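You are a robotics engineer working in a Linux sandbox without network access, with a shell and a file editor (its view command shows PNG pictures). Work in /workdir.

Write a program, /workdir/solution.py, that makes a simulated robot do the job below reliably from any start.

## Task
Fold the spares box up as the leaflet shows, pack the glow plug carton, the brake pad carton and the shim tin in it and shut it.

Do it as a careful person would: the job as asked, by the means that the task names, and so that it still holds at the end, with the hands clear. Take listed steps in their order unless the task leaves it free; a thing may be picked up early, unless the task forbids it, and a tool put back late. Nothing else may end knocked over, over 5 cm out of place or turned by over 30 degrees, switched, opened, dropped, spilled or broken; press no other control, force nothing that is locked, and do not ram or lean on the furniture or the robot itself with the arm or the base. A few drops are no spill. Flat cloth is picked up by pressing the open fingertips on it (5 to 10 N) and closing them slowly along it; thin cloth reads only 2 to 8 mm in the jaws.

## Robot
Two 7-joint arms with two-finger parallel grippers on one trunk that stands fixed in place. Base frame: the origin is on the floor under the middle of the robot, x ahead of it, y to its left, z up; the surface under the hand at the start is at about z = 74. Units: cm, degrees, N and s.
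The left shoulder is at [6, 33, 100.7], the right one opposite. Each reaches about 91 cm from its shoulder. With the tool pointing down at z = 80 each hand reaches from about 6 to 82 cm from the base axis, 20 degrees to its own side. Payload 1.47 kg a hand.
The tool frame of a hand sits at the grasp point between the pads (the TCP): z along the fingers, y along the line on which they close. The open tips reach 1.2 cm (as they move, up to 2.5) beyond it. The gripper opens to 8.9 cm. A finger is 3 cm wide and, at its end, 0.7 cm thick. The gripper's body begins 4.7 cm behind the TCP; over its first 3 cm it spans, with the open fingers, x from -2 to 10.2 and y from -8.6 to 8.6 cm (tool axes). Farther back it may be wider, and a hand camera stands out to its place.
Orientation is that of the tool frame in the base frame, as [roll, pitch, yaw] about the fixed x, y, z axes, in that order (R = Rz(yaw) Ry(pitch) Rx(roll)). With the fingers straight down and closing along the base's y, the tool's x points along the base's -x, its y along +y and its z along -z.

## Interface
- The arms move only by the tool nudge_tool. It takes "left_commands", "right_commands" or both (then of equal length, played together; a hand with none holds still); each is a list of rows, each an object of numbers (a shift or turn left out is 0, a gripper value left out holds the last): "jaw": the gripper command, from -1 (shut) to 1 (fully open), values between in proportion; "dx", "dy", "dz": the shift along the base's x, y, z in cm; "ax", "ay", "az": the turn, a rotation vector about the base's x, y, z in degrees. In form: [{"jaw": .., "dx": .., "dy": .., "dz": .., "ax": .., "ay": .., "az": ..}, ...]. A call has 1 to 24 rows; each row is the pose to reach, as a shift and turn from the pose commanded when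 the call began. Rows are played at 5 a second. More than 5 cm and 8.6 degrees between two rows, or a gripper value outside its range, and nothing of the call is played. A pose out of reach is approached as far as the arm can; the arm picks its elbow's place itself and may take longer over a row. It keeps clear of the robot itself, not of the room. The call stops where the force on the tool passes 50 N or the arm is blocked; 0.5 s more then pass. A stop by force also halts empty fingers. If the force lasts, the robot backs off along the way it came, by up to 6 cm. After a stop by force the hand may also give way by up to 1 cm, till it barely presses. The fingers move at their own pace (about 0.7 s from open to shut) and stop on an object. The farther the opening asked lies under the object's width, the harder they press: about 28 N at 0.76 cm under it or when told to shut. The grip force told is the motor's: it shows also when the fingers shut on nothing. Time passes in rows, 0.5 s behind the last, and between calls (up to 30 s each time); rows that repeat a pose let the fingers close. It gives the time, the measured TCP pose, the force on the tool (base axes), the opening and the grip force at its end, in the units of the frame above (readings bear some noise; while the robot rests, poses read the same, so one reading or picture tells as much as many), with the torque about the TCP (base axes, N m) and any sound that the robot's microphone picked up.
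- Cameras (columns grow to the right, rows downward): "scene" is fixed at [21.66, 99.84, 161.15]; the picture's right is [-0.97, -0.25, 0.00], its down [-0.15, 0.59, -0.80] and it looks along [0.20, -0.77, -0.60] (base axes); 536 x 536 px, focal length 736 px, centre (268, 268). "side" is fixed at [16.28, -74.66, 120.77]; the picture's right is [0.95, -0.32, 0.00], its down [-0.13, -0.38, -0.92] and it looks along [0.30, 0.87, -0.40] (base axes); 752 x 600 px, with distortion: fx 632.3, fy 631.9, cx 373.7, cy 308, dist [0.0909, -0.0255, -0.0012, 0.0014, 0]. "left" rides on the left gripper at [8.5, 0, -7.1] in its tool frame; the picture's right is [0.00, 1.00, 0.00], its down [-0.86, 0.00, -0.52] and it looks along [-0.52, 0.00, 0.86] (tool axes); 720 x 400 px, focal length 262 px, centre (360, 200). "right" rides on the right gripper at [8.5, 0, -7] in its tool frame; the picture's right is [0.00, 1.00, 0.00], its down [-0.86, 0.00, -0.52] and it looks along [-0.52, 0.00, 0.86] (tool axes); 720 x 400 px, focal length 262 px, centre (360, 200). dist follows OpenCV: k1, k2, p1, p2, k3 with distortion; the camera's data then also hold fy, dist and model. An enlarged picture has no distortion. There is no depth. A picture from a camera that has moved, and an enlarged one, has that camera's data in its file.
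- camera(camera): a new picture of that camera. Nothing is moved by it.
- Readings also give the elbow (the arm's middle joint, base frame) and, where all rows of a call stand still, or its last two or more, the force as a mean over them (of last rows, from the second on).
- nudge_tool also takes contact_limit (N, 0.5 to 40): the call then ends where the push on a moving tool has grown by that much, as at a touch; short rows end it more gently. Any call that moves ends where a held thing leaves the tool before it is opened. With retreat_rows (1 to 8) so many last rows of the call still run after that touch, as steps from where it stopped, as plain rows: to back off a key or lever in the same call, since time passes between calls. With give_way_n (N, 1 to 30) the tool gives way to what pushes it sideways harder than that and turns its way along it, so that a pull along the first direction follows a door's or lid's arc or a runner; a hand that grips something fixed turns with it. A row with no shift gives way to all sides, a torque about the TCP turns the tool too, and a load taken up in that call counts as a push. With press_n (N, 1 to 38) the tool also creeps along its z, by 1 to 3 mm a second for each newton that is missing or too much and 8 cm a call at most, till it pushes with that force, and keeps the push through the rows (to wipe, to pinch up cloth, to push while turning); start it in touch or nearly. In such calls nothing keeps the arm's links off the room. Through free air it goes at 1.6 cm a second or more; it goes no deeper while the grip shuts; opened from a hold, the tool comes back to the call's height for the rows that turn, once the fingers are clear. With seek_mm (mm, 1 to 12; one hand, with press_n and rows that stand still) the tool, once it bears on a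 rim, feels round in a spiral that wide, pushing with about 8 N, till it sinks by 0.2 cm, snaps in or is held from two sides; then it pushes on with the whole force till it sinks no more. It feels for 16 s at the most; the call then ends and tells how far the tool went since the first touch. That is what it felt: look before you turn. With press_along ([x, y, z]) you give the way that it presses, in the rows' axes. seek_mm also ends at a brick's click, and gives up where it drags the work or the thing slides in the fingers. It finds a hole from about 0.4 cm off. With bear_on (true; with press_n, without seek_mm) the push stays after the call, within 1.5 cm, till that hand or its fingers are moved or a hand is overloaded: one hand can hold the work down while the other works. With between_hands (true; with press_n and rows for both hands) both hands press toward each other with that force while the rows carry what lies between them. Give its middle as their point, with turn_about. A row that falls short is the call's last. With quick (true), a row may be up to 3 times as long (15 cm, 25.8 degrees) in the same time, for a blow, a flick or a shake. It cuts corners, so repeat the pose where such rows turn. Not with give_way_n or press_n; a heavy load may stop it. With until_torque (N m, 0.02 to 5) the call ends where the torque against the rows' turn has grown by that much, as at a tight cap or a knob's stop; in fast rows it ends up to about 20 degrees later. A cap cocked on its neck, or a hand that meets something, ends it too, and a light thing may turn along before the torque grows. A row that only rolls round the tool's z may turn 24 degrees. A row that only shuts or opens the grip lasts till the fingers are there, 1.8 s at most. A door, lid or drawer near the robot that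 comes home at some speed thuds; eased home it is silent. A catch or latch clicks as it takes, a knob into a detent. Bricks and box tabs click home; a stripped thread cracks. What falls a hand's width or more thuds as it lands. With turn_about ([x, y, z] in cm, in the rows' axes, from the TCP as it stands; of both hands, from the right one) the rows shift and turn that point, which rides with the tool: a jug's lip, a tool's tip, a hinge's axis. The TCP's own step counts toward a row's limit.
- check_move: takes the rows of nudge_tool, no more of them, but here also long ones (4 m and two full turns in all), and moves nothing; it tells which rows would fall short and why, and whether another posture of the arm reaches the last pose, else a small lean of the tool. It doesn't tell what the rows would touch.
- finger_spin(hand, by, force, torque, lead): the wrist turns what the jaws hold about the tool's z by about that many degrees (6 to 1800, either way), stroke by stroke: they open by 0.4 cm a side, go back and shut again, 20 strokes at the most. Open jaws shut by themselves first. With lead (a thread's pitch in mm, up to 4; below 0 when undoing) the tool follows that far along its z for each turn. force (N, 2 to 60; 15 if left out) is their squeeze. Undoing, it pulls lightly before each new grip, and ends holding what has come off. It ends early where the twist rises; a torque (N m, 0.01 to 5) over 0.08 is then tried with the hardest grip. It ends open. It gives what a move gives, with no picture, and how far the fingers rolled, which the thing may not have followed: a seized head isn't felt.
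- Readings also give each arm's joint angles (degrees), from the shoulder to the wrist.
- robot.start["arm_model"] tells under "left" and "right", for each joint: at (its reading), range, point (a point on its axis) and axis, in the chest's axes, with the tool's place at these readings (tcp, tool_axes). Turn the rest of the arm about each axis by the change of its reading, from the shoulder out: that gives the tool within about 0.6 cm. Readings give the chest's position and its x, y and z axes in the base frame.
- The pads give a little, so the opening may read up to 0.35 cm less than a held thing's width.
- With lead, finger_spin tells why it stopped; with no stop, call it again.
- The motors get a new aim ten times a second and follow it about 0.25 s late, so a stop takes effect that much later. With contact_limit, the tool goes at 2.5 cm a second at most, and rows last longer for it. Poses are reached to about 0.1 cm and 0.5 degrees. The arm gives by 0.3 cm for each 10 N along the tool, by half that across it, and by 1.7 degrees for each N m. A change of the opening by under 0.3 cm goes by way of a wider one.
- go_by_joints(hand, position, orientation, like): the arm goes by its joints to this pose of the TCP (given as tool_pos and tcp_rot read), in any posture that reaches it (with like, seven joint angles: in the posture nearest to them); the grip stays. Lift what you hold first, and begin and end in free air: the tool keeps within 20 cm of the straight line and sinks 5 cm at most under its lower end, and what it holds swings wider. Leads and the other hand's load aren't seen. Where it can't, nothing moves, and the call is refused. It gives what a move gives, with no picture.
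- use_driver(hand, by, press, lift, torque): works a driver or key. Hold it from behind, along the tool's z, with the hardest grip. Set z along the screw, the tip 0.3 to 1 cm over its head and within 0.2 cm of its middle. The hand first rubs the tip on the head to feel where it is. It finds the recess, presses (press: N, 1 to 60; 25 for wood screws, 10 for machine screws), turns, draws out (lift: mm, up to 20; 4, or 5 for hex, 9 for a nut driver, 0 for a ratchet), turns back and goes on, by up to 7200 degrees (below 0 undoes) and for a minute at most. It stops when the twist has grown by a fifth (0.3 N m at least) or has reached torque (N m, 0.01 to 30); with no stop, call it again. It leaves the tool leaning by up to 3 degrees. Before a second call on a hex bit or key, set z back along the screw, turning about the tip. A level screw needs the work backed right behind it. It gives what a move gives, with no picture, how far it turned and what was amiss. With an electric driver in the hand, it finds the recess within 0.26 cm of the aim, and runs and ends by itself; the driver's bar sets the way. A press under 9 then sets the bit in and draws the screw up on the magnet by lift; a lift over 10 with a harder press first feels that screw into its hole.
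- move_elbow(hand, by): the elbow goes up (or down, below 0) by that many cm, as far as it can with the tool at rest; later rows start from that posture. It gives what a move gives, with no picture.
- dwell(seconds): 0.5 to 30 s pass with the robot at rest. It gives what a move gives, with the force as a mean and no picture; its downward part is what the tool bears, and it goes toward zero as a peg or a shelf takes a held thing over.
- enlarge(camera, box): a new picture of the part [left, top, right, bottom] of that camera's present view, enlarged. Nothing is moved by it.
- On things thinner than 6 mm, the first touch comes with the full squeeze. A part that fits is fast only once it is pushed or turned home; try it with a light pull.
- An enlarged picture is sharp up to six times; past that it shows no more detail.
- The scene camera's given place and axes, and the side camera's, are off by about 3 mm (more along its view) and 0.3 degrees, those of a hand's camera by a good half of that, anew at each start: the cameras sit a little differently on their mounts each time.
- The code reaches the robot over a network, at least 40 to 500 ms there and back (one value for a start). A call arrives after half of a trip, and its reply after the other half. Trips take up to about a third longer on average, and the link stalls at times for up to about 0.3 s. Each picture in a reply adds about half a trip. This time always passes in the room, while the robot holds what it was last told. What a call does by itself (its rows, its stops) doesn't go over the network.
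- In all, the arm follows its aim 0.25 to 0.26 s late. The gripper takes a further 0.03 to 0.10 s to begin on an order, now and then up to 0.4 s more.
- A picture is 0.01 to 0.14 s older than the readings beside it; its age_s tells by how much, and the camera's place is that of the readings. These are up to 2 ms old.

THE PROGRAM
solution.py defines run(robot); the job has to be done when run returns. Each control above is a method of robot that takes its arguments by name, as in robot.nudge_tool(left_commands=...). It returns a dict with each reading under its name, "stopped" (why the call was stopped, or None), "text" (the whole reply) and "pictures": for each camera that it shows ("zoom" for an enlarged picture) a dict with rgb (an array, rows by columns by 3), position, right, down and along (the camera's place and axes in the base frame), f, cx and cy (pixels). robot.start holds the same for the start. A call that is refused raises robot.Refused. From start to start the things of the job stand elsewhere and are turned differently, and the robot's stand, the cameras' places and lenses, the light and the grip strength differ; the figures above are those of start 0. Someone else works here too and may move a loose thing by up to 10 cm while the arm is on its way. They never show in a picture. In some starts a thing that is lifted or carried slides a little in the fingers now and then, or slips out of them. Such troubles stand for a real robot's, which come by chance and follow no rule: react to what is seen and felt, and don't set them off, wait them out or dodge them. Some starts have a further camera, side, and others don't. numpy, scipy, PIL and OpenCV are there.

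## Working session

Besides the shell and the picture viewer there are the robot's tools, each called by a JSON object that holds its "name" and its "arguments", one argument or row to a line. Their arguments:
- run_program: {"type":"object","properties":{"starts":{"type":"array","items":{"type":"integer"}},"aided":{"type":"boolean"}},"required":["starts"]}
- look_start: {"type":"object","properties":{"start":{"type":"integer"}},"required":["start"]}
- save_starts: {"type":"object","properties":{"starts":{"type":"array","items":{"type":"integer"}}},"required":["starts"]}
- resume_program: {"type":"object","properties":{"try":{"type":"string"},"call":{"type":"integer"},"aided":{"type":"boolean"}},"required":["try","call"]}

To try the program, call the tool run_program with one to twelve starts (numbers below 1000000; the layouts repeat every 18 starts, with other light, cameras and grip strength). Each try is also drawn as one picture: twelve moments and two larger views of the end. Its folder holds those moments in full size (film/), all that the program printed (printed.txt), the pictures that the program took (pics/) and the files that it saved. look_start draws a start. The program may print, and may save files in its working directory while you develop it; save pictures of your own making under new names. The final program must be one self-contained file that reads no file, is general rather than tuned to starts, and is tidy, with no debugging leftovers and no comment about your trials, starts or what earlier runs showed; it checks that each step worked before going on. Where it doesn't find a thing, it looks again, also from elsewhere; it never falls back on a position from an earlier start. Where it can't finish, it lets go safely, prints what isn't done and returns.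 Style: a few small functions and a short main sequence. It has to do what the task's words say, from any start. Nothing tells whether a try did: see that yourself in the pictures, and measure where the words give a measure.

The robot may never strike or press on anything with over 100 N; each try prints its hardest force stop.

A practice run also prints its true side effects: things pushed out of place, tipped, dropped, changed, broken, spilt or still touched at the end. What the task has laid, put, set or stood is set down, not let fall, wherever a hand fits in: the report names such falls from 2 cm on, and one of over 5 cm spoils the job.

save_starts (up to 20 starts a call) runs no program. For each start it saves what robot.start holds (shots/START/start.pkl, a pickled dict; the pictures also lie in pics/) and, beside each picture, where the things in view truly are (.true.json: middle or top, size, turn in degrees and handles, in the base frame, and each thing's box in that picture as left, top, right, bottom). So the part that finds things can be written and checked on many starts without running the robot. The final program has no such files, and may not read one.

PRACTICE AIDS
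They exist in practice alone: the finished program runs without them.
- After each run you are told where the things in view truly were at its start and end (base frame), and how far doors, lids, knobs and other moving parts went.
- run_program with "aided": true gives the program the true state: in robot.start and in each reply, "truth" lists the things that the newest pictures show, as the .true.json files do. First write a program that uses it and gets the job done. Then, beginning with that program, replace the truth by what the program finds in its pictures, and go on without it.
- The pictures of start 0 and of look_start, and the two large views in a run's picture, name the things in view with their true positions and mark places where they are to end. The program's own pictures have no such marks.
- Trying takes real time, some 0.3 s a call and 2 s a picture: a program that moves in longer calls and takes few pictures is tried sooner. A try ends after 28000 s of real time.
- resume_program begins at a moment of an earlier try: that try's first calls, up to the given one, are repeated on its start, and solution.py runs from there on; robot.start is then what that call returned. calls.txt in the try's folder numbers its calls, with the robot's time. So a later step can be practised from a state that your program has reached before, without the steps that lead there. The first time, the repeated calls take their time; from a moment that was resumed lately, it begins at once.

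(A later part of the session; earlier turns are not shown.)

View /workdir/tmp/a.png

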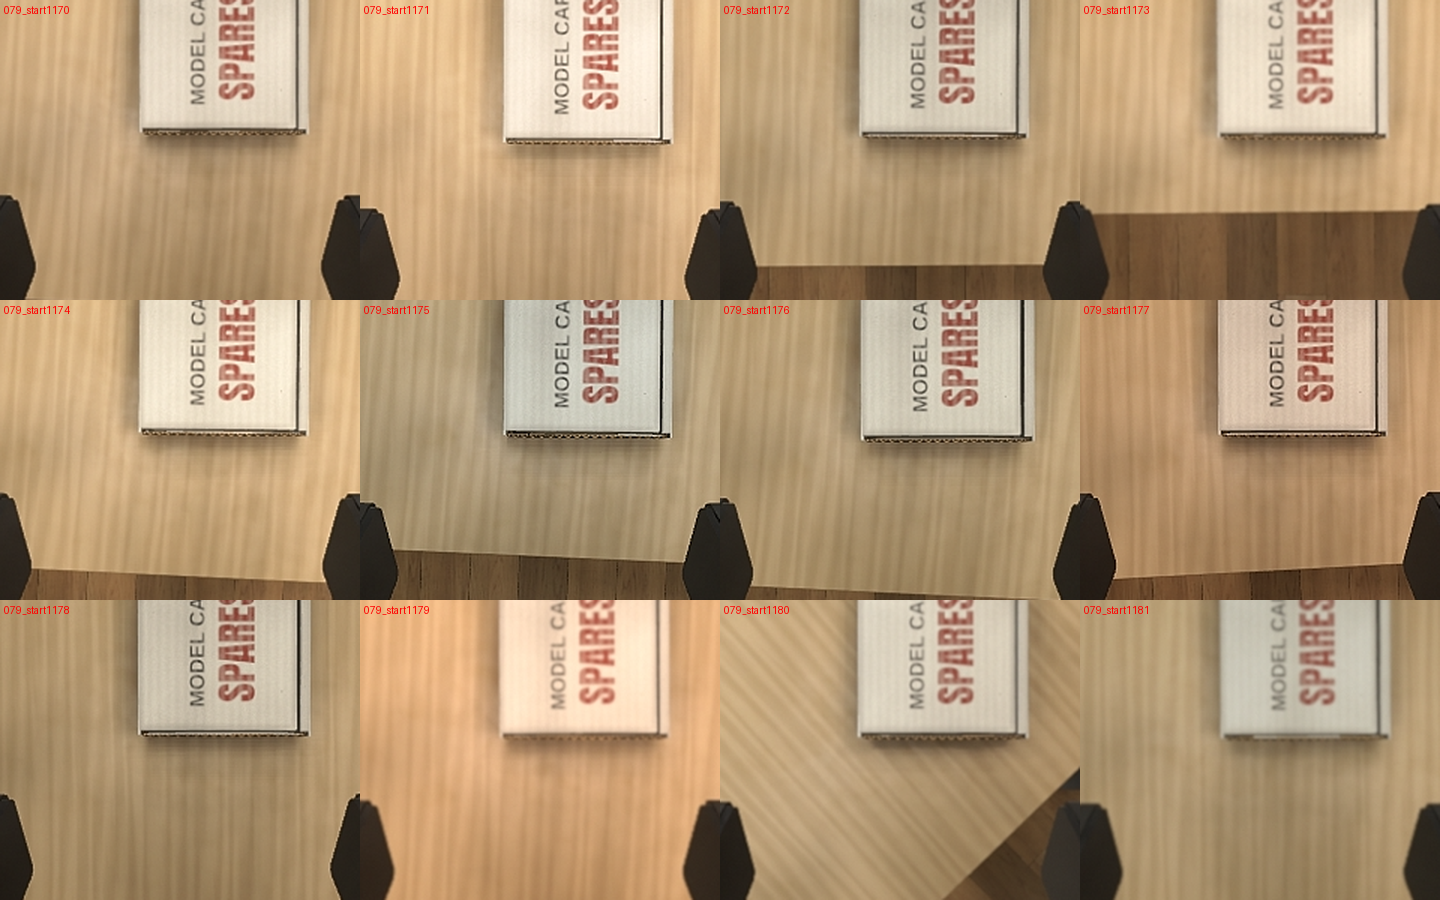

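View /workdir/runs/079_start1174/film.png

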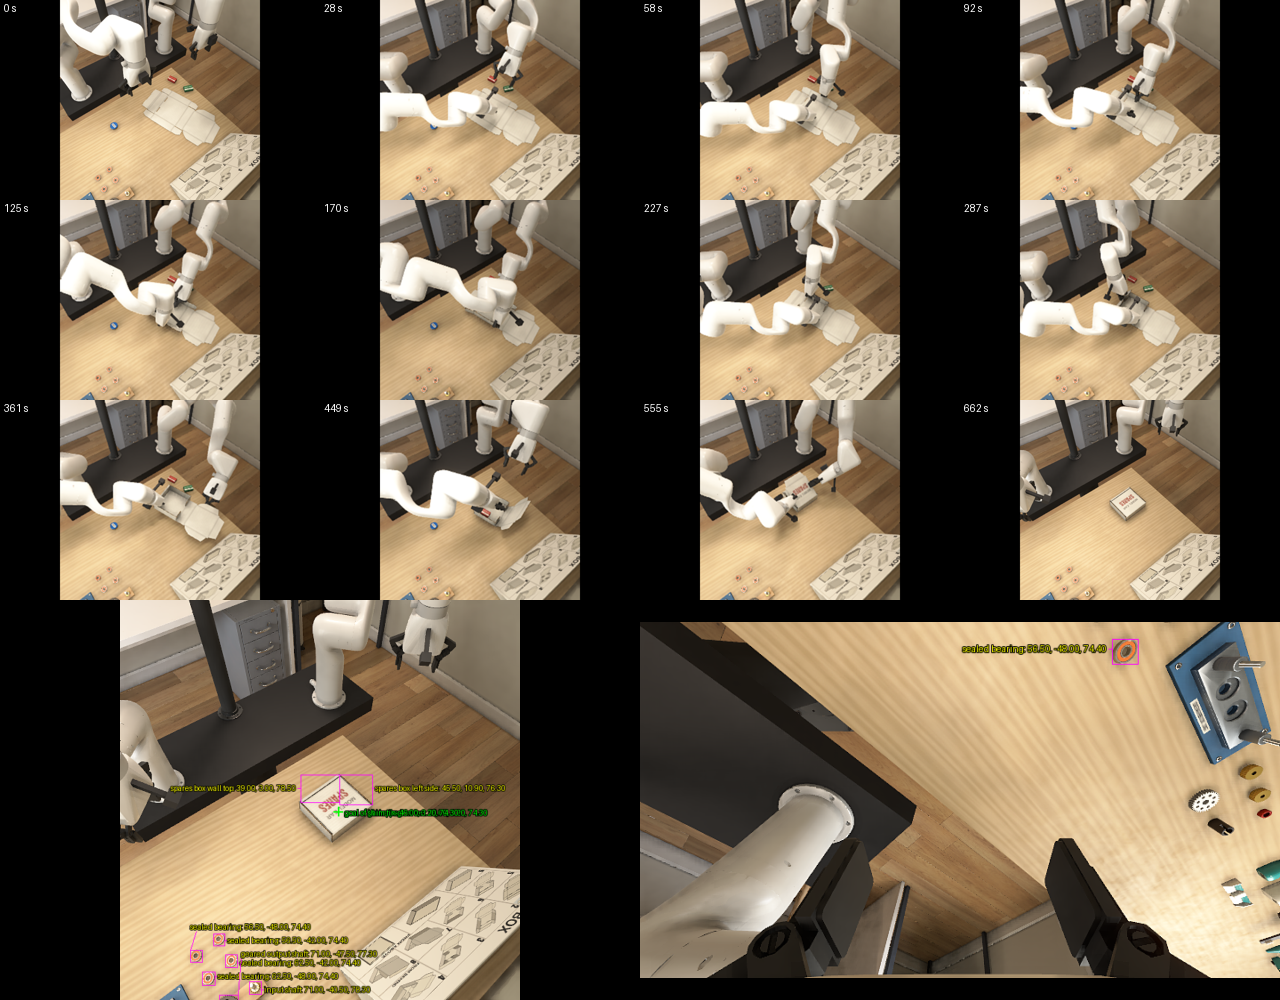

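{"name": "run_program", "arguments": {
  "starts": [1182,1183,1184,1185,1186,1187,20000,20005,31415,271828,500003,777777]
}}

```text
start 1182: the program ran to its end; ended at 632 s after 282 calls; force stops 0; side effects: none; picture: runs/080_start1182/film.png
truly, at the start (base frame, cm): spares box middle [37.6, 3.3, 74.1], turned -121.0 degrees; glow plug carton middle [28.0, 22.4, 74.9], turned 103.0 degrees; spares box inside top [37.7, 3.3, 74.3], turned -121.0 degrees; brake pad carton middle [45.5, 21.5, 74.9], turned 108.0 degrees; shim tin middle [35.3, -18.1, 74.9], turned 146.0 degrees; spares box right back ear middle [40.5, -9.8, 74.1], turned to 0.0 degrees (shut 90.0, open 0.0); spares box right lid wing middle [48.8, -13.7, 74.1], turned to 0.0 degrees (shut 90.0, open 0.0); spares box back wall middle [45.6, -1.4, 74.1], turned to -0.0 degrees (shut 90.0, open 0.0); spares box lid middle [53.1, -6.0, 74.1], turned to 0.0 degrees (shut 90.0, open 0.0); spares box left front ear middle [34.4, 16.6, 74.1], turned to -0.0 degrees (shut 90.0, open 0.0); spares box right side middle [32.5, -5.1, 74.1], turned to 0.0 degrees (shut 90.0, open 0.0); spares box lid flap middle [60.3, -10.3, 74.1], turned to 0.0 degrees (shut 90.0, open 0.0); spares box left lid wing middle [57.9, 1.5, 74.1], turned to 0.0 degrees (shut 90.0, open 0.0); spares box left side middle [42.6, 11.8, 74.1], turned to 0.0 degrees (shut 90.0, open 0.0); spares box left back ear middle [50.6, 7.0, 74.1], turned to 0.0 degrees (shut 90.0, open 0.0); spares box right front ear middle [24.4, -0.2, 74.1], turned to -0.0 degrees (shut 90.0, open 0.0)
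truly, at the end (base frame, cm): spares box middle [45.9, 2.9, 74.1], turned -93.0 degrees; glow plug carton middle [43.9, -0.9, 75.2], turned -3.0 degrees; spares box inside top [46.1, 2.9, 74.3], turned -93.0 degrees; brake pad carton middle [44.6, 7.0, 75.2], turned -2.0 degrees; shim tin middle [49.1, 3.3, 75.2], turned 159.0 degrees; sealed bearing middle [51.5, -43.0, 74.4], turned -90.0 degrees; sealed bearing middle [51.5, -37.0, 74.4], turned -90.0 degrees; sealed bearing middle [57.5, -43.0, 74.4], turned -90.0 degrees; sealed bearing middle [57.5, -37.0, 74.4], turned -90.0 degrees; input shaft middle [66.0, -35.5, 78.3], turned -90.0 degrees; geared output shaft middle [66.0, -42.5, 77.3], turned -90.0 degrees; spares box left side middle [46.2, 10.6, 76.3], turned to 89.3 degrees (shut 90.0, open 0.0); spares box left lid wing middle [46.6, 10.2, 76.8], turned to 87.3 degrees (shut 90.0, open 0.0); spares box left front ear middle [39.3, 8.2, 76.3], turned to 89.5 degrees (shut 90.0, open 0.0); spares box wall top middle [39.1, 3.2, 78.4], turned to 90.8 degrees (shut 90.0, open 0.0); spares box right side middle [45.6, -4.8, 76.3], turned to 89.3 degrees (shut 90.0, open 0.0)
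truly, parts that move: spares box right back ear turns from 90 (shut) to 0 (open) degrees: 0 at the start, -23.9 to 164.3 on the way, 91.1 at the end; spares box right lid wing turns from 90 (shut) to 0 (open) degrees: 0 at the start, -0.1 to 96.2 on the way, 87.3 at the end; spares box back wall turns from 90 (shut) to 0 (open) degrees: -0 at the start, -0.7 to 90.6 on the way, 88.7 at the end; spares box lid turns from 90 (shut) to 0 (open) degrees: 0 at the start, -0.2 to 91.6 on the way, 91.6 at the end; spares box left front ear turns from 90 (shut) to 0 (open) degrees: -0 at the start, -27.9 to 162.6 on the way, 89.5 at the end; spares box right side turns from 90 (shut) to 0 (open) degrees: 0 at the start, 0 to 144.5 on the way, 89.3 at the end; spares box lid flap turns from 90 (shut) to 0 (open) degrees: 0 at the start, 0 to 102.4 on the way, 88 at the end; spares box left lid wing turns from 90 (shut) to 0 (open) degrees: 0 at the start, 0 to 93 on the way, 87.3 at the end
The box is packed and shut.

start 1183: the program ran to its end; ended at 694 s after 320 calls; force stops 0; side effects: none; picture: runs/080_start1183/film.png
truly, at the start (base frame, cm): spares box middle [45.2, -3.0, 74.1], turned -60.0 degrees; glow plug carton middle [41.8, 18.2, 74.9], turned -18.0 degrees; spares box inside top [45.3, -2.9, 74.3], turned -60.0 degrees; brake pad carton middle [56.2, 20.7, 74.9], turned 12.0 degrees; shim tin middle [44.5, -24.3, 74.9], turned 170.0 degrees; spares box right front ear middle [41.8, -16.3, 74.1], turned to -0.0 degrees (shut 90.0, open 0.0); spares box right side middle [50.1, -11.5, 74.1], turned to 0.0 degrees (shut 90.0, open 0.0); spares box front wall middle [37.1, -7.7, 74.1], turned to -0.0 degrees (shut 90.0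, open 0.0); spares box wall top middle [34.9, -8.9, 74.1], turned to -0.0 degrees (shut 90.0, open 0.0); spares box inner wall middle [32.8, -10.1, 74.1], turned to 0.0 degrees (shut 90.0, open 0.0); spares box right back ear middle [58.1, -6.9, 74.1], turned to 0.0 degrees (shut 90.0, open 0.0); spares box left back ear middle [48.4, 10.1, 74.1], turned to 0.0 degrees (shut 90.0, open 0.0); spares box back wall middle [53.3, 1.6, 74.1], turned to -0.0 degrees (shut 90.0, open 0.0); spares box left side middle [40.3, 5.5, 74.1], turned to 0.0 degrees (shut 90.0, open 0.0); spares box left front ear middle [32.1, 0.7, 74.1], turned to -0.0 degrees (shut 90.0, open 0.0); spares box left lid wing middle [56.8, 13.8, 74.1], turned to 0.0 degrees (shut 90.0, open 0.0)
truly, at the end (base frame, cm): spares box middle [45.9, 0.2, 74.1], turned -88.0 degrees; glow plug carton middle [44.0, -3.8, 75.2], turned 2.0 degrees; spares box inside top [46.1, 0.2, 74.3], turned -88.0 degrees; brake pad carton middle [44.2, 4.0, 75.2], turned 3.0 degrees; shim tin middle [48.8, 0.9, 75.2], turned -175.0 degrees; sealed bearing middle [61.5, -42.0, 74.4], turned -90.0 degrees; sealed bearing middle [61.5, -48.0, 74.4], turned -90.0 degrees; spares box left side middle [45.6, 7.8, 76.3], turned to 89.1 degrees (shut 90.0, open 0.0); sealed bearing middle [67.5, -42.0, 74.4], turned -90.0 degrees; spares box left lid wing middle [45.9, 7.4, 76.8], turned to 87.3 degrees (shut 90.0, open 0.0); spares box right side middle [46.2, -7.5, 76.3], turned to 89.1 degrees (shut 90.0, open 0.0); spares box right lid wing middle [46.5, -7.1, 76.8], turned to 87.3 degrees (shut 90.0, open 0.0); sealed bearing middle [67.5, -48.0, 74.4], turned -90.0 degrees; spares box right front ear middle [39.3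, -5.1, 76.3], turned to 89.5 degrees (shut 90.0, open 0.0); spares box left front ear middle [38.9, 4.9, 76.3], turned to 89.5 degrees (shut 90.0, open 0.0)
truly, parts that move: spares box right front ear turns from 90 (shut) to 0 (open) degrees: -0 at the start, -25.9 to 163.1 on the way, 89.5 at the end; spares box right side turns from 90 (shut) to 0 (open) degrees: 0 at the start, 0 to 145.2 on the way, 89.1 at the end; spares box front wall turns from 90 (shut) to 0 (open) degrees: -0 at the start, -0.3 to 90.7 on the way, 89.3 at the end; spares box wall top turns from 90 (shut) to 0 (open) degrees: -0 at the start, -0 to 91.7 on the way, 89.3 at the end; spares box inner wall turns from 90 (shut) to 0 (open) degrees: 0 at the start, 0 to 108.2 on the way, 90 at the end; spares box right back ear turns from 90 (shut) to 0 (open) degrees: 0 at the start, -25.8 to 165 on the way, 92.2 at the end; spares box left back ear turns from 90 (shut) to 0 (open) degrees: 0 at the start, -27.9 to 162.8 on the way, 90.1 at the end; spares box back wall turns from 90 (shut) to 0 (open) degrees: -0 at the start, -0.8 to 90.6 on the way, 89.7 at the end
The box is packed and shut.

start 1184: the program ran to its end; ended at 592 s after 282 calls; force stops 0; side effects: none; picture: runs/080_start1184/film.png
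truly, at the start (base frame, cm): spares box middle [40.5, 1.7, 74.1], turned -74.0 degrees; glow plug carton middle [55.0, 20.3, 74.9], turned 96.0 degrees; spares box inside top [40.7, 1.7, 74.3], turned -74.0 degrees; brake pad carton middle [29.0, 19.8, 74.9], turned -76.0 degrees; shim tin middle [36.2, -22.4, 74.9], turned -163.0 degrees; spares box left back ear middle [46.8, 13.6, 74.1], turned to 0.0 degrees (shut 90.0, open 0.0); spares box left lid wing middle [55.9, 15.1, 74.1], turned to 0.0 degrees (shut 90.0, open 0.0); spares box right side middle [43.1, -7.8, 74.1], turned to 0.0 degrees (shut 90.0, open 0.0); spares box left side middle [37.9, 11.1, 74.1], turned to 0.0 degrees (shut 90.0, open 0.0); spares box right back ear middle [52.0, -5.3, 74.1], turned to 0.0 degrees (shut 90.0, open 0.0); spares box right front ear middle [33.9, -10.3, 74.1], turned to -0.0 degrees (shut 90.0, open 0.0); spares box back wall middle [49.5, 4.2, 74.1], turned to -0.0 degrees (shut 90.0, open 0.0); spares box lid middle [58.0, 6.5, 74.1], turned to 0.0 degrees (shut 90.0, open 0.0); spares box front wall middle [31.5, -0.8, 74.1], turned to -0.0 degrees (shut 90.0, open 0.0); spares box lid flap middle [66.0, 8.8, 74.1], turned to 0.0 degrees (shut 90.0, open 0.0); spares box wall top middle [29.1, -1.5, 74.1], turned to -0.0 degrees (shut 90.0, open 0.0)
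truly, at the end (base frame, cm): spares box middle [45.8, 2.2, 74.1], turned -86.0 degrees; glow plug carton middle [43.9, -2.6, 75.2], turned 4.0 degrees; spares box inside top [45.9, 2.2, 74.3], turned -86.0 degrees; brake pad carton middle [44.0, 6.2, 75.2], turned -176.0 degrees; shim tin middle [49.1, 3.0, 75.2], turned -144.0 degrees; sealed bearing middle [56.5, -42.0, 74.4], turned -90.0 degrees; sealed bearing middle [56.5, -48.0, 74.4], turned -90.0 degrees; sealed bearing middle [62.5, -42.0, 74.4], turned -90.0 degrees; sealed bearing middle [62.5, -48.0, 74.4], turned -90.0 degrees; spares box left side middle [45.2, 9.9, 76.3], turned to 89.1 degrees (shut 90.0, open 0.0); spares box left lid wing middle [45.5, 9.5, 76.8], turned to 87.3 degrees (shut 90.0, open 0.0); spares box left front ear middle [38.6, 6.6, 76.3], turned to 89.5 degrees (shut 90.0, open 0.0); input shaft middle [71.0, -40.5, 78.3], turned -90.0 degrees; spares box left back ear middle [52.2, 8.0, 76.3], turned to 89.6 degrees (shut 90.0, open 0.0); spares box right side middle [46.4, -5.5, 76.3], turned to 89.1 degrees (shut 90.0, open 0.0); spares box right lid wing middle [46.6, -5.0, 76.8], turned to 87.3 degrees (shut 90.0, open 0.0)
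truly, parts that move: spares box left back ear turns from 90 (shut) to 0 (open) degrees: 0 at the start, -27.9 to 162.7 on the way, 89.6 at the end; spares box left lid wing turns from 90 (shut) to 0 (open) degrees: 0 at the start, 0 to 91.3 on the way, 87.3 at the end; spares box right side turns from 90 (shut) to 0 (open) degrees: 0 at the start, 0 to 145.2 on the way, 89.1 at the end; spares box left side turns from 90 (shut) to 0 (open) degrees: 0 at the start, 0 to 146.5 on the way, 89.1 at the end; spares box right back ear turns from 90 (shut) to 0 (open) degrees: 0 at the start, -25.9 to 162.7 on the way, 89.6 at the end; spares box right front ear turns from 90 (shut) to 0 (open) degrees: -0 at the start, -25.9 to 160.8 on the way, 89.5 at the end; spares box back wall turns from 90 (shut) to 0 (open) degrees: -0 at the start, -0.8 to 90.6 on the way, 89.8 at the end; spares box lid turns from 90 (shut) to 0 (open) degrees: 0 at the start, -0.2 to 90.5 on the way, 90.5 at the end
The box is packed and shut.

start 1185: the program ran to its end; ended at 618 s after 280 calls; force stops 0; side effects: none; picture: runs/080_start1185/film.png
truly, at the start (base frame, cm): spares box middle [42.2, -8.3, 74.1], turned -88.0 degrees; glow plug carton middle [28.6, 8.2, 74.9], turned -116.0 degrees; spares box inside top [42.4, -8.3, 74.3], turned -88.0 degrees; brake pad carton middle [39.1, 10.6, 74.9], turned -67.0 degrees; shim tin middle [38.6, -27.0, 74.9], turned 32.0 degrees; spares box left back ear middle [51.1, 1.9, 74.1], turned to 0.0 degrees (shut 90.0, open 0.0); spares box left side middle [41.8, 1.5, 74.1], turned to 0.0 degrees (shut 90.0, open 0.0); spares box left lid wing middle [60.2, 1.3, 74.1], turned to 0.0 degrees (shut 90.0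, open 0.0); spares box right side middle [42.7, -18.1, 74.1], turned to 0.0 degrees (shut 90.0, open 0.0); spares box right front ear middle [33.1, -18.5, 74.1], turned to -0.0 degrees (shut 90.0, open 0.0); spares box back wall middle [51.5, -7.9, 74.1], turned to -0.0 degrees (shut 90.0, open 0.0); spares box right back ear middle [51.9, -17.7, 74.1], turned to 0.0 degrees (shut 90.0, open 0.0); spares box left front ear middle [32.3, 1.1, 74.1], turned to -0.0 degrees (shut 90.0, open 0.0); spares box lid middle [60.3, -7.5, 74.1], turned to 0.0 degrees (shut 90.0, open 0.0); spares box front wall middle [32.9, -8.7, 74.1], turned to -0.0 degrees (shut 90.0, open 0.0); spares box wall top middle [30.4, -8.8, 74.1], turned to -0.0 degrees (shut 90.0, open 0.0)
truly, at the end (base frame, cm): spares box middle [45.7, -0.1, 74.1], turned -90.0 degrees; glow plug carton middle [43.9, -3.9, 75.2], turned 179.0 degrees; spares box inside top [45.9, -0.1, 74.3], turned -90.0 degrees; brake pad carton middle [44.1, 3.8, 75.2], turned 0.0 degrees; shim tin middle [48.8, 0.4, 75.2], turned 46.0 degrees; sealed bearing middle [51.5, -47.0, 74.4], turned -90.0 degrees; sealed bearing middle [51.5, -53.0, 74.4], turned -90.0 degrees; sealed bearing middle [57.5, -47.0, 74.4], turned -90.0 degrees; sealed bearing middle [57.5, -53.0, 74.4], turned -90.0 degrees; input shaft middle [66.0, -45.5, 78.3], turned -90.0 degrees; geared output shaft middle [66.0, -52.5, 77.3], turned -90.0 degrees; spares box right side middle [45.7, -7.8, 76.3], turned to 89.1 degrees (shut 90.0, open 0.0); spares box right lid wing middle [45.9, -7.4, 76.8], turned to 87.3 degrees (shut 90.0, open 0.0); spares box left side middle [45.8, 7.6, 76.3], turned to 89.1 degrees (shut 90.0, open 0.0); spares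 box left lid wing middle [46.0, 7.2, 76.8], turned to 87.3 degrees (shut 90.0, open 0.0); spares box right front ear middle [38.9, -5.0, 76.3], turned to 89.5 degrees (shut 90.0, open 0.0)
truly, parts that move: spares box left back ear turns from 90 (shut) to 0 (open) degrees: 0 at the start, -25.7 to 163.1 on the way, 89.6 at the end; spares box left side turns from 90 (shut) to 0 (open) degrees: 0 at the start, 0 to 145.2 on the way, 89.1 at the end; spares box left lid wing turns from 90 (shut) to 0 (open) degrees: 0 at the start, 0 to 95.1 on the way, 87.3 at the end; spares box right side turns from 90 (shut) to 0 (open) degrees: 0 at the start, 0 to 144.1 on the way, 89.1 at the end; spares box right front ear turns from 90 (shut) to 0 (open) degrees: -0 at the start, -22.7 to 162.4 on the way, 89.5 at the end; spares box back wall turns from 90 (shut) to 0 (open) degrees: -0 at the start, -0.8 to 90.6 on the way, 89.5 at the end; spares box right back ear turns from 90 (shut) to 0 (open) degrees: 0 at the start, -22.7 to 163.2 on the way, 89.7 at the end; spares box left front ear turns from 90 (shut) to 0 (open) degrees: -0 at the start, -25.8 to 165 on the way, 89.5 at the end
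The box is packed and shut.

start 1186: the program ran to its end; ended at 589 s after 285 calls; force stops 0; side effects: none; picture: runs/080_start1186/film.png
truly, at the start (base frame, cm): spares box middle [48.9, -8.7, 74.1], turned -89.0 degrees; glow plug carton middle [35.3, 8.7, 74.9], turned 99.0 degrees; spares box inside top [49.1, -8.6, 74.3], turned -89.0 degrees; brake pad carton middle [64.9, 8.0, 74.9], turned 165.0 degrees; shim tin middle [47.4, -27.4, 74.9], turned 141.0 degrees; spares box right front ear middle [39.5, -18.6, 74.1], turned to -0.0 degrees (shut 90.0, open 0.0); spares box right side middle [49.1, -18.5, 74.1], turned to 0.0 degrees (shut 90.0, open 0.0); spares box front wall middle [39.6, -8.8, 74.1], turned to -0.0 degrees (shut 90.0, open 0.0); spares box wall top middle [37.1, -8.8, 74.1], turned to -0.0 degrees (shut 90.0, open 0.0); spares box inner wall middle [34.7, -8.9, 74.1], turned to 0.0 degrees (shut 90.0, open 0.0); spares box left front ear middle [39.3, 1.0, 74.1], turned to -0.0 degrees (shut 90.0, open 0.0); spares box right back ear middle [58.3, -18.3, 74.1], turned to 0.0 degrees (shut 90.0, open 0.0); spares box left side middle [48.8, 1.2, 74.1], turned to 0.0 degrees (shut 90.0, open 0.0); spares box back wall middle [58.2, -8.5, 74.1], turned to -0.0 degrees (shut 90.0, open 0.0); spares box left back ear middle [58.0, 1.3, 74.1], turned to 0.0 degrees (shut 90.0, open 0.0); spares box right lid wing middle [67.4, -17.2, 74.1], turned to 0.0 degrees (shut 90.0, open 0.0)
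truly, at the end (base frame, cm): spares box middle [45.8, -0.3, 74.1], turned -92.0 degrees; glow plug carton middle [43.8, -4.0, 75.2], turned -2.0 degrees; spares box inside top [45.9, -0.3, 74.3], turned -92.0 degrees; brake pad carton middle [44.4, 3.6, 75.2], turned -1.0 degrees; shim tin middle [49.1, 0.0, 75.2], turned 154.0 degrees; sealed bearing middle [61.5, -52.0, 74.4], turned -90.0 degrees; sealed bearing middle [61.5, -58.0, 74.4], turned -90.0 degrees; spares box right side middle [45.6, -8.0, 76.3], turned to 89.1 degrees (shut 90.0, open 0.0); spares box right lid wing middle [45.8, -7.6, 76.8], turned to 87.3 degrees (shut 90.0, open 0.0); spares box left side middle [46.0, 7.3, 76.3], turned to 89.1 degrees (shut 90.0, open 0.0); spares box left lid wing middle [46.2, 6.9, 76.8], turned to 87.3 degrees (shut 90.0, open 0.0); spares box right front ear middle [38.8, -5.1, 76.3], turned to 89.5 degrees (shut 90.0, open 0.0); spares box left front ear middle [39.1, 4.8, 76.3], turned to 89.5 degrees (shut 90.0, open 0.0); sealed bearing middle [67.5, -52.0, 74.4], turned -90.0 degrees
truly, parts that move: spares box right front ear turns from 90 (shut) to 0 (open) degrees: -0 at the start, -20.4 to 162.7 on the way, 89.5 at the end; spares box right side turns from 90 (shut) to 0 (open) degrees: 0 at the start, 0 to 143.2 on the way, 89.1 at the end; spares box front wall turns from 90 (shut) to 0 (open) degrees: -0 at the start, -0.2 to 90.7 on the way, 89.3 at the end; spares box wall top turns from 90 (shut) to 0 (open) degrees: -0 at the start, -0 to 89.5 on the way, 89.3 at the end; spares box inner wall turns from 90 (shut) to 0 (open) degrees: 0 at the start, 0 to 109.8 on the way, 90.6 at the end; spares box left front ear turns from 90 (shut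) to 0 (open) degrees: -0 at the start, -26.9 to 162.8 on the way, 89.5 at the end; spares box right back ear turns from 90 (shut) to 0 (open) degrees: 0 at the start, -20.3 to 163.3 on the way, 89.5 at the end; spares box left side turns from 90 (shut) to 0 (open) degrees: 0 at the start, 0 to 145.6 on the way, 89.1 at the end
The box is packed and shut.

start 1187: the program ran to its end; ended at 638 s after 300 calls; force stops 0; side effects: none; picture: runs/080_start1187/film.png
truly, at the start (base frame, cm): spares box middle [53.9, -4.4, 74.1], turned -43.0 degrees; glow plug carton middle [39.6, 10.8, 74.9], turned 172.0 degrees; spares box inside top [54.0, -4.2, 74.3], turned -43.0 degrees; brake pad carton middle [45.8, 17.5, 74.9], turned 50.0 degrees; shim tin middle [79.5, -11.9, 74.9], turned 71.0 degrees; spares box inner wall middle [44.2, -14.8, 74.1], turned to 0.0 degrees (shut 90.0, open 0.0); spares box wall top middle [45.8, -13.0, 74.1], turned to -0.0 degrees (shut 90.0, open 0.0); spares box front wall middle [47.5, -11.2, 74.1], turned to -0.0 degrees (shut 90.0, open 0.0); spares box right front ear middle [54.6, -18.0, 74.1], turned to -0.0 degrees (shut 90.0, open 0.0); spares box left back ear middle [53.1, 9.1, 74.1], turned to 0.0 degrees (shut 90.0, open 0.0); spares box left front ear middle [40.2, -4.6, 74.1], turned to -0.0 degrees (shut 90.0, open 0.0); spares box left side middle [46.7, 2.3, 74.1], turned to 0.0 degrees (shut 90.0, open 0.0); spares box left lid wing middle [60.0, 15.1, 74.1], turned to 0.0 degrees (shut 90.0, open 0.0); spares box right side middle [61.1, -11.1, 74.1], turned to 0.0 degrees (shut 90.0, open 0.0); spares box back wall middle [60.3, 2.5, 74.1], turned to -0.0 degrees (shut 90.0,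 open 0.0); spares box lid middle [66.3, 8.9, 74.1], turned to 0.0 degrees (shut 90.0, open 0.0)
truly, at the end (base frame, cm): spares box middle [46.0, 0.0, 74.1], turned -90.0 degrees; glow plug carton middle [44.1, -3.9, 75.2], turned 179.0 degrees; spares box inside top [46.2, 0.0, 74.3], turned -90.0 degrees; brake pad carton middle [44.6, 4.0, 75.2], turned -1.0 degrees; shim tin middle [49.5, 0.7, 75.2], turned 130.0 degrees; spares box right side middle [46.0, -7.7, 76.3], turned to 89.2 degrees (shut 90.0, open 0.0); spares box right lid wing middle [46.3, -7.3, 76.8], turned to 87.3 degrees (shut 90.0, open 0.0); spares box left side middle [46.1, 7.7, 76.3], turned to 89.2 degrees (shut 90.0, open 0.0); spares box left lid wing middle [46.3, 7.3, 76.8], turned to 87.3 degrees (shut 90.0, open 0.0); spares box right front ear middle [39.2, -5.0, 76.3], turned to 89.5 degrees (shut 90.0, open 0.0); spares box left front ear middle [39.2, 5.0, 76.3], turned to 89.5 degrees (shut 90.0, open 0.0)
truly, parts that move: spares box inner wall turns from 90 (shut) to 0 (open) degrees: 0 at the start, 0 to 107.5 on the way, 89.5 at the end; spares box wall top turns from 90 (shut) to 0 (open) degrees: -0 at the start, -0 to 98.8 on the way, 89.8 at the end; spares box front wall turns from 90 (shut) to 0 (open) degrees: -0 at the start, -0.2 to 90.7 on the way, 89.3 at the end; spares box right front ear turns from 90 (shut) to 0 (open) degrees: -0 at the start, -28.8 to 162.3 on the way, 89.5 at the end; spares box left back ear turns from 90 (shut) to 0 (open) degrees: 0 at the start, -25.6 to 163.1 on the way, 90.3 at the end; spares box left front ear turns from 90 (shut) to 0 (open) degrees: -0 at the start, -25.6 to 162.5 on the way, 89.5 at the end; spares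 box left side turns from 90 (shut) to 0 (open) degrees: 0 at the start, 0 to 145.1 on the way, 89.2 at the end; spares box left lid wing turns from 90 (shut) to 0 (open) degrees: 0 at the start, 0 to 94 on the way, 87.3 at the end
The box is packed and shut.

start 20000: the program ran to its end; ended at 649 s after 278 calls; force stops 0; side effects: none; picture: runs/080_start20000/film.png
truly, at the start (base frame, cm): spares box middle [43.9, -8.0, 74.1], turned -110.0 degrees; glow plug carton middle [38.7, 12.2, 74.9], turned -17.0 degrees; spares box inside top [44.1, -8.0, 74.3], turned -110.0 degrees; brake pad carton middle [49.2, 12.3, 74.9], turned 144.0 degrees; shim tin middle [43.5, -26.2, 74.9], turned 8.0 degrees; spares box right side middle [40.6, -17.2, 74.1], turned to 0.0 degrees (shut 90.0, open 0.0); spares box right back ear middle [49.4, -20.3, 74.1], turned to 0.0 degrees (shut 90.0, open 0.0); spares box left front ear middle [38.2, 4.5, 74.1], turned to -0.0 degrees (shut 90.0, open 0.0); spares box right front ear middle [31.7, -14.0, 74.1], turned to -0.0 degrees (shut 90.0, open 0.0); spares box left side middle [47.2, 1.3, 74.1], turned to 0.0 degrees (shut 90.0, open 0.0); spares box inner wall middle [30.5, -3.2, 74.1], turned to 0.0 degrees (shut 90.0, open 0.0); spares box wall top middle [32.8, -4.0, 74.1], turned to -0.0 degrees (shut 90.0, open 0.0); spares box front wall middle [35.1, -4.9, 74.1], turned to -0.0 degrees (shut 90.0, open 0.0); spares box right lid wing middle [58.3, -22.4, 74.1], turned to 0.0 degrees (shut 90.0, open 0.0); spares box back wall middle [52.7, -11.1, 74.1], turned to -0.0 degrees (shut 90.0, open 0.0); spares box lid middle [61.0, -14.0, 74.1], turned to 0.0 degrees (shut 90.0, open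 0.0)
truly, at the end (base frame, cm): spares box middle [45.9, -0.1, 74.1], turned -93.0 degrees; glow plug carton middle [44.0, -3.8, 75.2], turned -3.0 degrees; spares box inside top [46.1, -0.1, 74.3], turned -93.0 degrees; brake pad carton middle [44.7, 4.1, 75.2], turned 177.0 degrees; shim tin middle [49.1, 0.2, 75.2], turned 13.0 degrees; sealed bearing middle [56.5, -47.0, 74.4], turned -90.0 degrees; sealed bearing middle [56.5, -53.0, 74.4], turned -90.0 degrees; sealed bearing middle [62.5, -47.0, 74.4], turned -90.0 degrees; sealed bearing middle [62.5, -53.0, 74.4], turned -90.0 degrees; spares box right side middle [45.6, -7.8, 76.3], turned to 89.1 degrees (shut 90.0, open 0.0); spares box right lid wing middle [45.9, -7.4, 76.8], turned to 87.3 degrees (shut 90.0, open 0.0); spares box left side middle [46.3, 7.6, 76.3], turned to 89.1 degrees (shut 90.0, open 0.0); spares box left lid wing middle [46.5, 7.2, 76.8], turned to 87.3 degrees (shut 90.0, open 0.0); spares box left front ear middle [39.3, 5.2, 76.3], turned to 89.5 degrees (shut 90.0, open 0.0); spares box right front ear middle [38.9, -4.8, 76.3], turned to 89.5 degrees (shut 90.0, open 0.0); input shaft middle [71.0, -45.5, 78.3], turned -90.0 degrees
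truly, parts that move: spares box right side turns from 90 (shut) to 0 (open) degrees: 0 at the start, 0 to 145.1 on the way, 89.1 at the end; spares box right back ear turns from 90 (shut) to 0 (open) degrees: 0 at the start, -25.6 to 163.2 on the way, 89.8 at the end; spares box left front ear turns from 90 (shut) to 0 (open) degrees: -0 at the start, -25.9 to 164 on the way, 89.5 at the end; spares box right front ear turns from 90 (shut) to 0 (open) degrees: -0 at the start, -25.6 to 161.8 on the way, 89.5 at the end; spares box left side turns from 90 (shut) to 0 (open) degrees: 0 at the start, 0 to 145.3 on the way, 89.1 at the end; spares box inner wall turns from 90 (shut) to 0 (open) degrees: 0 at the start, 0 to 111.1 on the way, 92.1 at the end; spares box wall top turns from 90 (shut) to 0 (open) degrees: -0 at the start, -0 to 88.5 on the way, 88.5 at the end; spares box front wall turns from 90 (shut) to 0 (open) degrees: -0 at the start, -0.3 to 90.7 on the way, 89.4 at the end
The box is packed and shut.

start 20005: the program ran to its end; ended at 618 s after 277 calls; force stops 0; side effects: none; picture: runs/080_start20005/film.png
truly, at the start (base frame, cm): spares box middle [42.6, -8.4, 74.1], turned -106.0 degrees; glow plug carton middle [41.4, 12.8, 74.9], turned -34.0 degrees; spares box inside top [42.8, -8.4, 74.3], turned -106.0 degrees; brake pad carton middle [24.2, 13.1, 74.9], turned 51.0 degrees; shim tin middle [43.2, -28.2, 74.9], turned -26.0 degrees; spares box right back ear middle [48.8, -20.3, 74.1], turned to 0.0 degrees (shut 90.0, open 0.0); spares box left side middle [45.3, 1.1, 74.1], turned to 0.0 degrees (shut 90.0, open 0.0); spares box left front ear middle [36.1, 3.7, 74.1], turned to -0.0 degrees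 (shut 90.0, open 0.0); spares box right side middle [39.9, -17.8, 74.1], turned to 0.0 degrees (shut 90.0, open 0.0); spares box right lid wing middle [57.9, -21.9, 74.1], turned to 0.0 degrees (shut 90.0, open 0.0); sealed bearing middle [51.5, -47.0, 74.4], turned -90.0 degrees; spares box left back ear middle [54.2, -1.5, 74.1], turned to 0.0 degrees (shut 90.0, open 0.0); sealed bearing middle [57.5, -47.0, 74.4], turned -90.0 degrees; spares box back wall middle [51.6, -10.9, 74.1], turned to -0.0 degrees (shut 90.0, open 0.0); spares box front wall middle [33.6, -5.8, 74.1], turned to -0.0 degrees (shut 90.0, open 0.0); spares box right front ear middle [30.8, -15.2, 74.1], turned to -0.0 degrees (shut 90.0, open 0.0)
truly, at the end (base frame, cm): spares box middle [46.3, -0.1, 74.1], turned -92.0 degrees; glow plug carton middle [44.0, -4.0, 75.2], turned -3.0 degrees; spares box inside top [46.5, -0.1, 74.3], turned -92.0 degrees; brake pad carton middle [44.6, 3.8, 75.2], turned -2.0 degrees; shim tin middle [49.5, 0.0, 75.2], turned -13.0 degrees; sealed bearing middle [51.5, -47.0, 74.4], turned -90.0 degrees; sealed bearing middle [51.5, -53.0, 74.4], turned -90.0 degrees; sealed bearing middle [57.5, -47.0, 74.4], turned -90.0 degrees; sealed bearing middle [57.5, -53.0, 74.4], turned -90.0 degrees; input shaft middle [66.0, -45.5, 78.3], turned -90.0 degrees; geared output shaft middle [66.0, -52.5, 77.3], turned -90.0 degrees; spares box right side middle [46.0, -7.7, 76.3], turned to 89.1 degrees (shut 90.0, open 0.0); spares box right lid wing middle [46.2, -7.3, 76.8], turned to 87.3 degrees (shut 90.0, open 0.0); spares box left side middle [46.6, 7.6, 76.3], turned to 89.1 degrees (shut 90.0, open 0.0); spares box left lid wing middle [46.8, 7.2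, 76.8], turned to 87.3 degrees (shut 90.0, open 0.0); spares box left front ear middle [39.7, 5.2, 76.3], turned to 89.5 degrees (shut 90.0, open 0.0)
truly, parts that move: spares box right back ear turns from 90 (shut) to 0 (open) degrees: 0 at the start, -25.1 to 165.1 on the way, 89.5 at the end; spares box left side turns from 90 (shut) to 0 (open) degrees: 0 at the start, 0 to 144.1 on the way, 89.1 at the end; spares box left front ear turns from 90 (shut) to 0 (open) degrees: -0 at the start, -22.7 to 164.1 on the way, 89.5 at the end; spares box right side turns from 90 (shut) to 0 (open) degrees: 0 at the start, 0 to 145 on the way, 89.1 at the end; spares box right lid wing turns from 90 (shut) to 0 (open) degrees: 0 at the start, 0 to 91.6 on the way, 87.3 at the end; spares box left back ear turns from 90 (shut) to 0 (open) degrees: 0 at the start, -22.7 to 162 on the way, 89.8 at the end; spares box back wall turns from 90 (shut) to 0 (open) degrees: -0 at the start, -0.8 to 90.6 on the way, 89.6 at the end; spares box front wall turns from 90 (shut) to 0 (open) degrees: -0 at the start, -0.1 to 90.7 on the way, 89.3 at the end
The box is packed and shut.

start 31415: the program ran to its end; ended at 572 s after 286 calls; force stops 0; side effects: none; picture: runs/080_start31415/film.png
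truly, at the start (base frame, cm): spares box middle [36.6, -3.4, 74.1], turned -88.0 degrees; glow plug carton middle [25.4, 14.5, 74.9], turned -111.0 degrees; spares box inside top [36.8, -3.4, 74.3], turned -88.0 degrees; brake pad carton middle [39.3, 14.4, 74.9], turned 124.0 degrees; shim tin middle [32.3, -27.6, 74.9], turned -106.0 degrees; spares box right lid wing middle [55.3, -11.6, 74.1], turned to 0.0 degrees (shut 90.0, open 0.0); spares box right back ear middle [46.2, -12.9, 74.1], turned to 0.0 degrees (shut 90.0, open 0.0); spares box left back ear middle [45.5, 6.7, 74.1], turned to 0.0 degrees (shut 90.0, open 0.0); spares box right side middle [37.0, -13.3, 74.1], turned to 0.0 degrees (shut 90.0, open 0.0); spares box lid middle [54.7, -2.8, 74.1], turned to 0.0 degrees (shut 90.0, open 0.0); spares box back wall middle [45.9, -3.1, 74.1], turned to -0.0 degrees (shut 90.0, open 0.0); spares box left side middle [36.3, 6.4, 74.1], turned to 0.0 degrees (shut 90.0, open 0.0); spares box lid flap middle [63.1, -2.5, 74.1], turned to 0.0 degrees (shut 90.0, open 0.0); spares box left lid wing middle [54.7, 6.0, 74.1], turned to 0.0 degrees (shut 90.0, open 0.0); input shaft middle [66.0, -45.5, 78.3], turned -90.0 degrees; sealed bearing middle [51.5, -47.0, 74.4], turned -90.0 degrees
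truly, at the end (base frame, cm): spares box middle [45.7, -0.2, 74.1], turned -88.0 degrees; glow plug carton middle [43.8, -4.3, 75.2], turned -178.0 degrees; spares box inside top [45.9, -0.2, 74.3], turned -88.0 degrees; brake pad carton middle [44.0, 3.8, 75.2], turned -177.0 degrees; shim tin middle [49.0, 0.3, 75.2], turned -89.0 degrees; sealed bearing middle [51.5, -47.0, 74.4], turned -90.0 degrees; sealed bearing middle [51.5, -53.0, 74.4], turned -90.0 degrees; sealed bearing middle [57.5, -47.0, 74.4], turned -90.0 degrees; sealed bearing middle [57.5, -53.0, 74.4], turned -90.0 degrees; input shaft middle [66.0, -45.5, 78.3], turned -90.0 degrees; geared output shaft middle [66.0, -52.5, 77.3], turned -90.0 degrees; spares box right side middle [46.0, -7.9, 76.3], turned to 89.1 degrees (shut 90.0, open 0.0); spares box right lid wing middle [46.2, -7.4, 76.8], turned to 87.3 degrees (shut 90.0, open 0.0); spares box left side middle [45.5, 7.5, 76.3], turned to 89.1 degrees (shut 90.0, open 0.0); spares box left lid wing middle [45.8, 7.1, 76.8], turned to 87.3 degrees (shut 90.0, open 0.0); spares box right front ear middle [39.0, -5.3, 76.3], turned to 89.5 degrees (shut 90.0, open 0.0)
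truly, parts that move: spares box right lid wing turns from 90 (shut) to 0 (open) degrees: 0 at the start, 0 to 96.2 on the way, 87.3 at the end; spares box right back ear turns from 90 (shut) to 0 (open) degrees: 0 at the start, -27.9 to 163.8 on the way, 89.5 at the end; spares box left back ear turns from 90 (shut) to 0 (open) degrees: 0 at the start, -26.3 to 163.3 on the way, 89.5 at the end; spares box right side turns from 90 (shut) to 0 (open) degrees: 0 at the start, 0 to 146.4 on the way, 89.1 at the end; spares box lid turns from 90 (shut) to 0 (open) degrees: 0 at the start, -0.2 to 90.9 on the way, 90.9 at the end; spares box back wall turns from 90 (shut) to 0 (open) degrees: -0 at the start, -0.9 to 90.6 on the way, 89.4 at the end; spares box left side turns from 90 (shut) to 0 (open) degrees: 0 at the start, 0 to 145.4 on the way, 89.1 at the end; spares box lid flap turns from 90 (shut) to 0 (open) degrees: 0 at the start, 0 to 103.4 on the way, 88.6 at the end
The box is packed and shut.

start 271828: the program ran to its end; ended at 708 s after 282 calls; force stops 0; side effects: none; picture: runs/080_start271828/film.png
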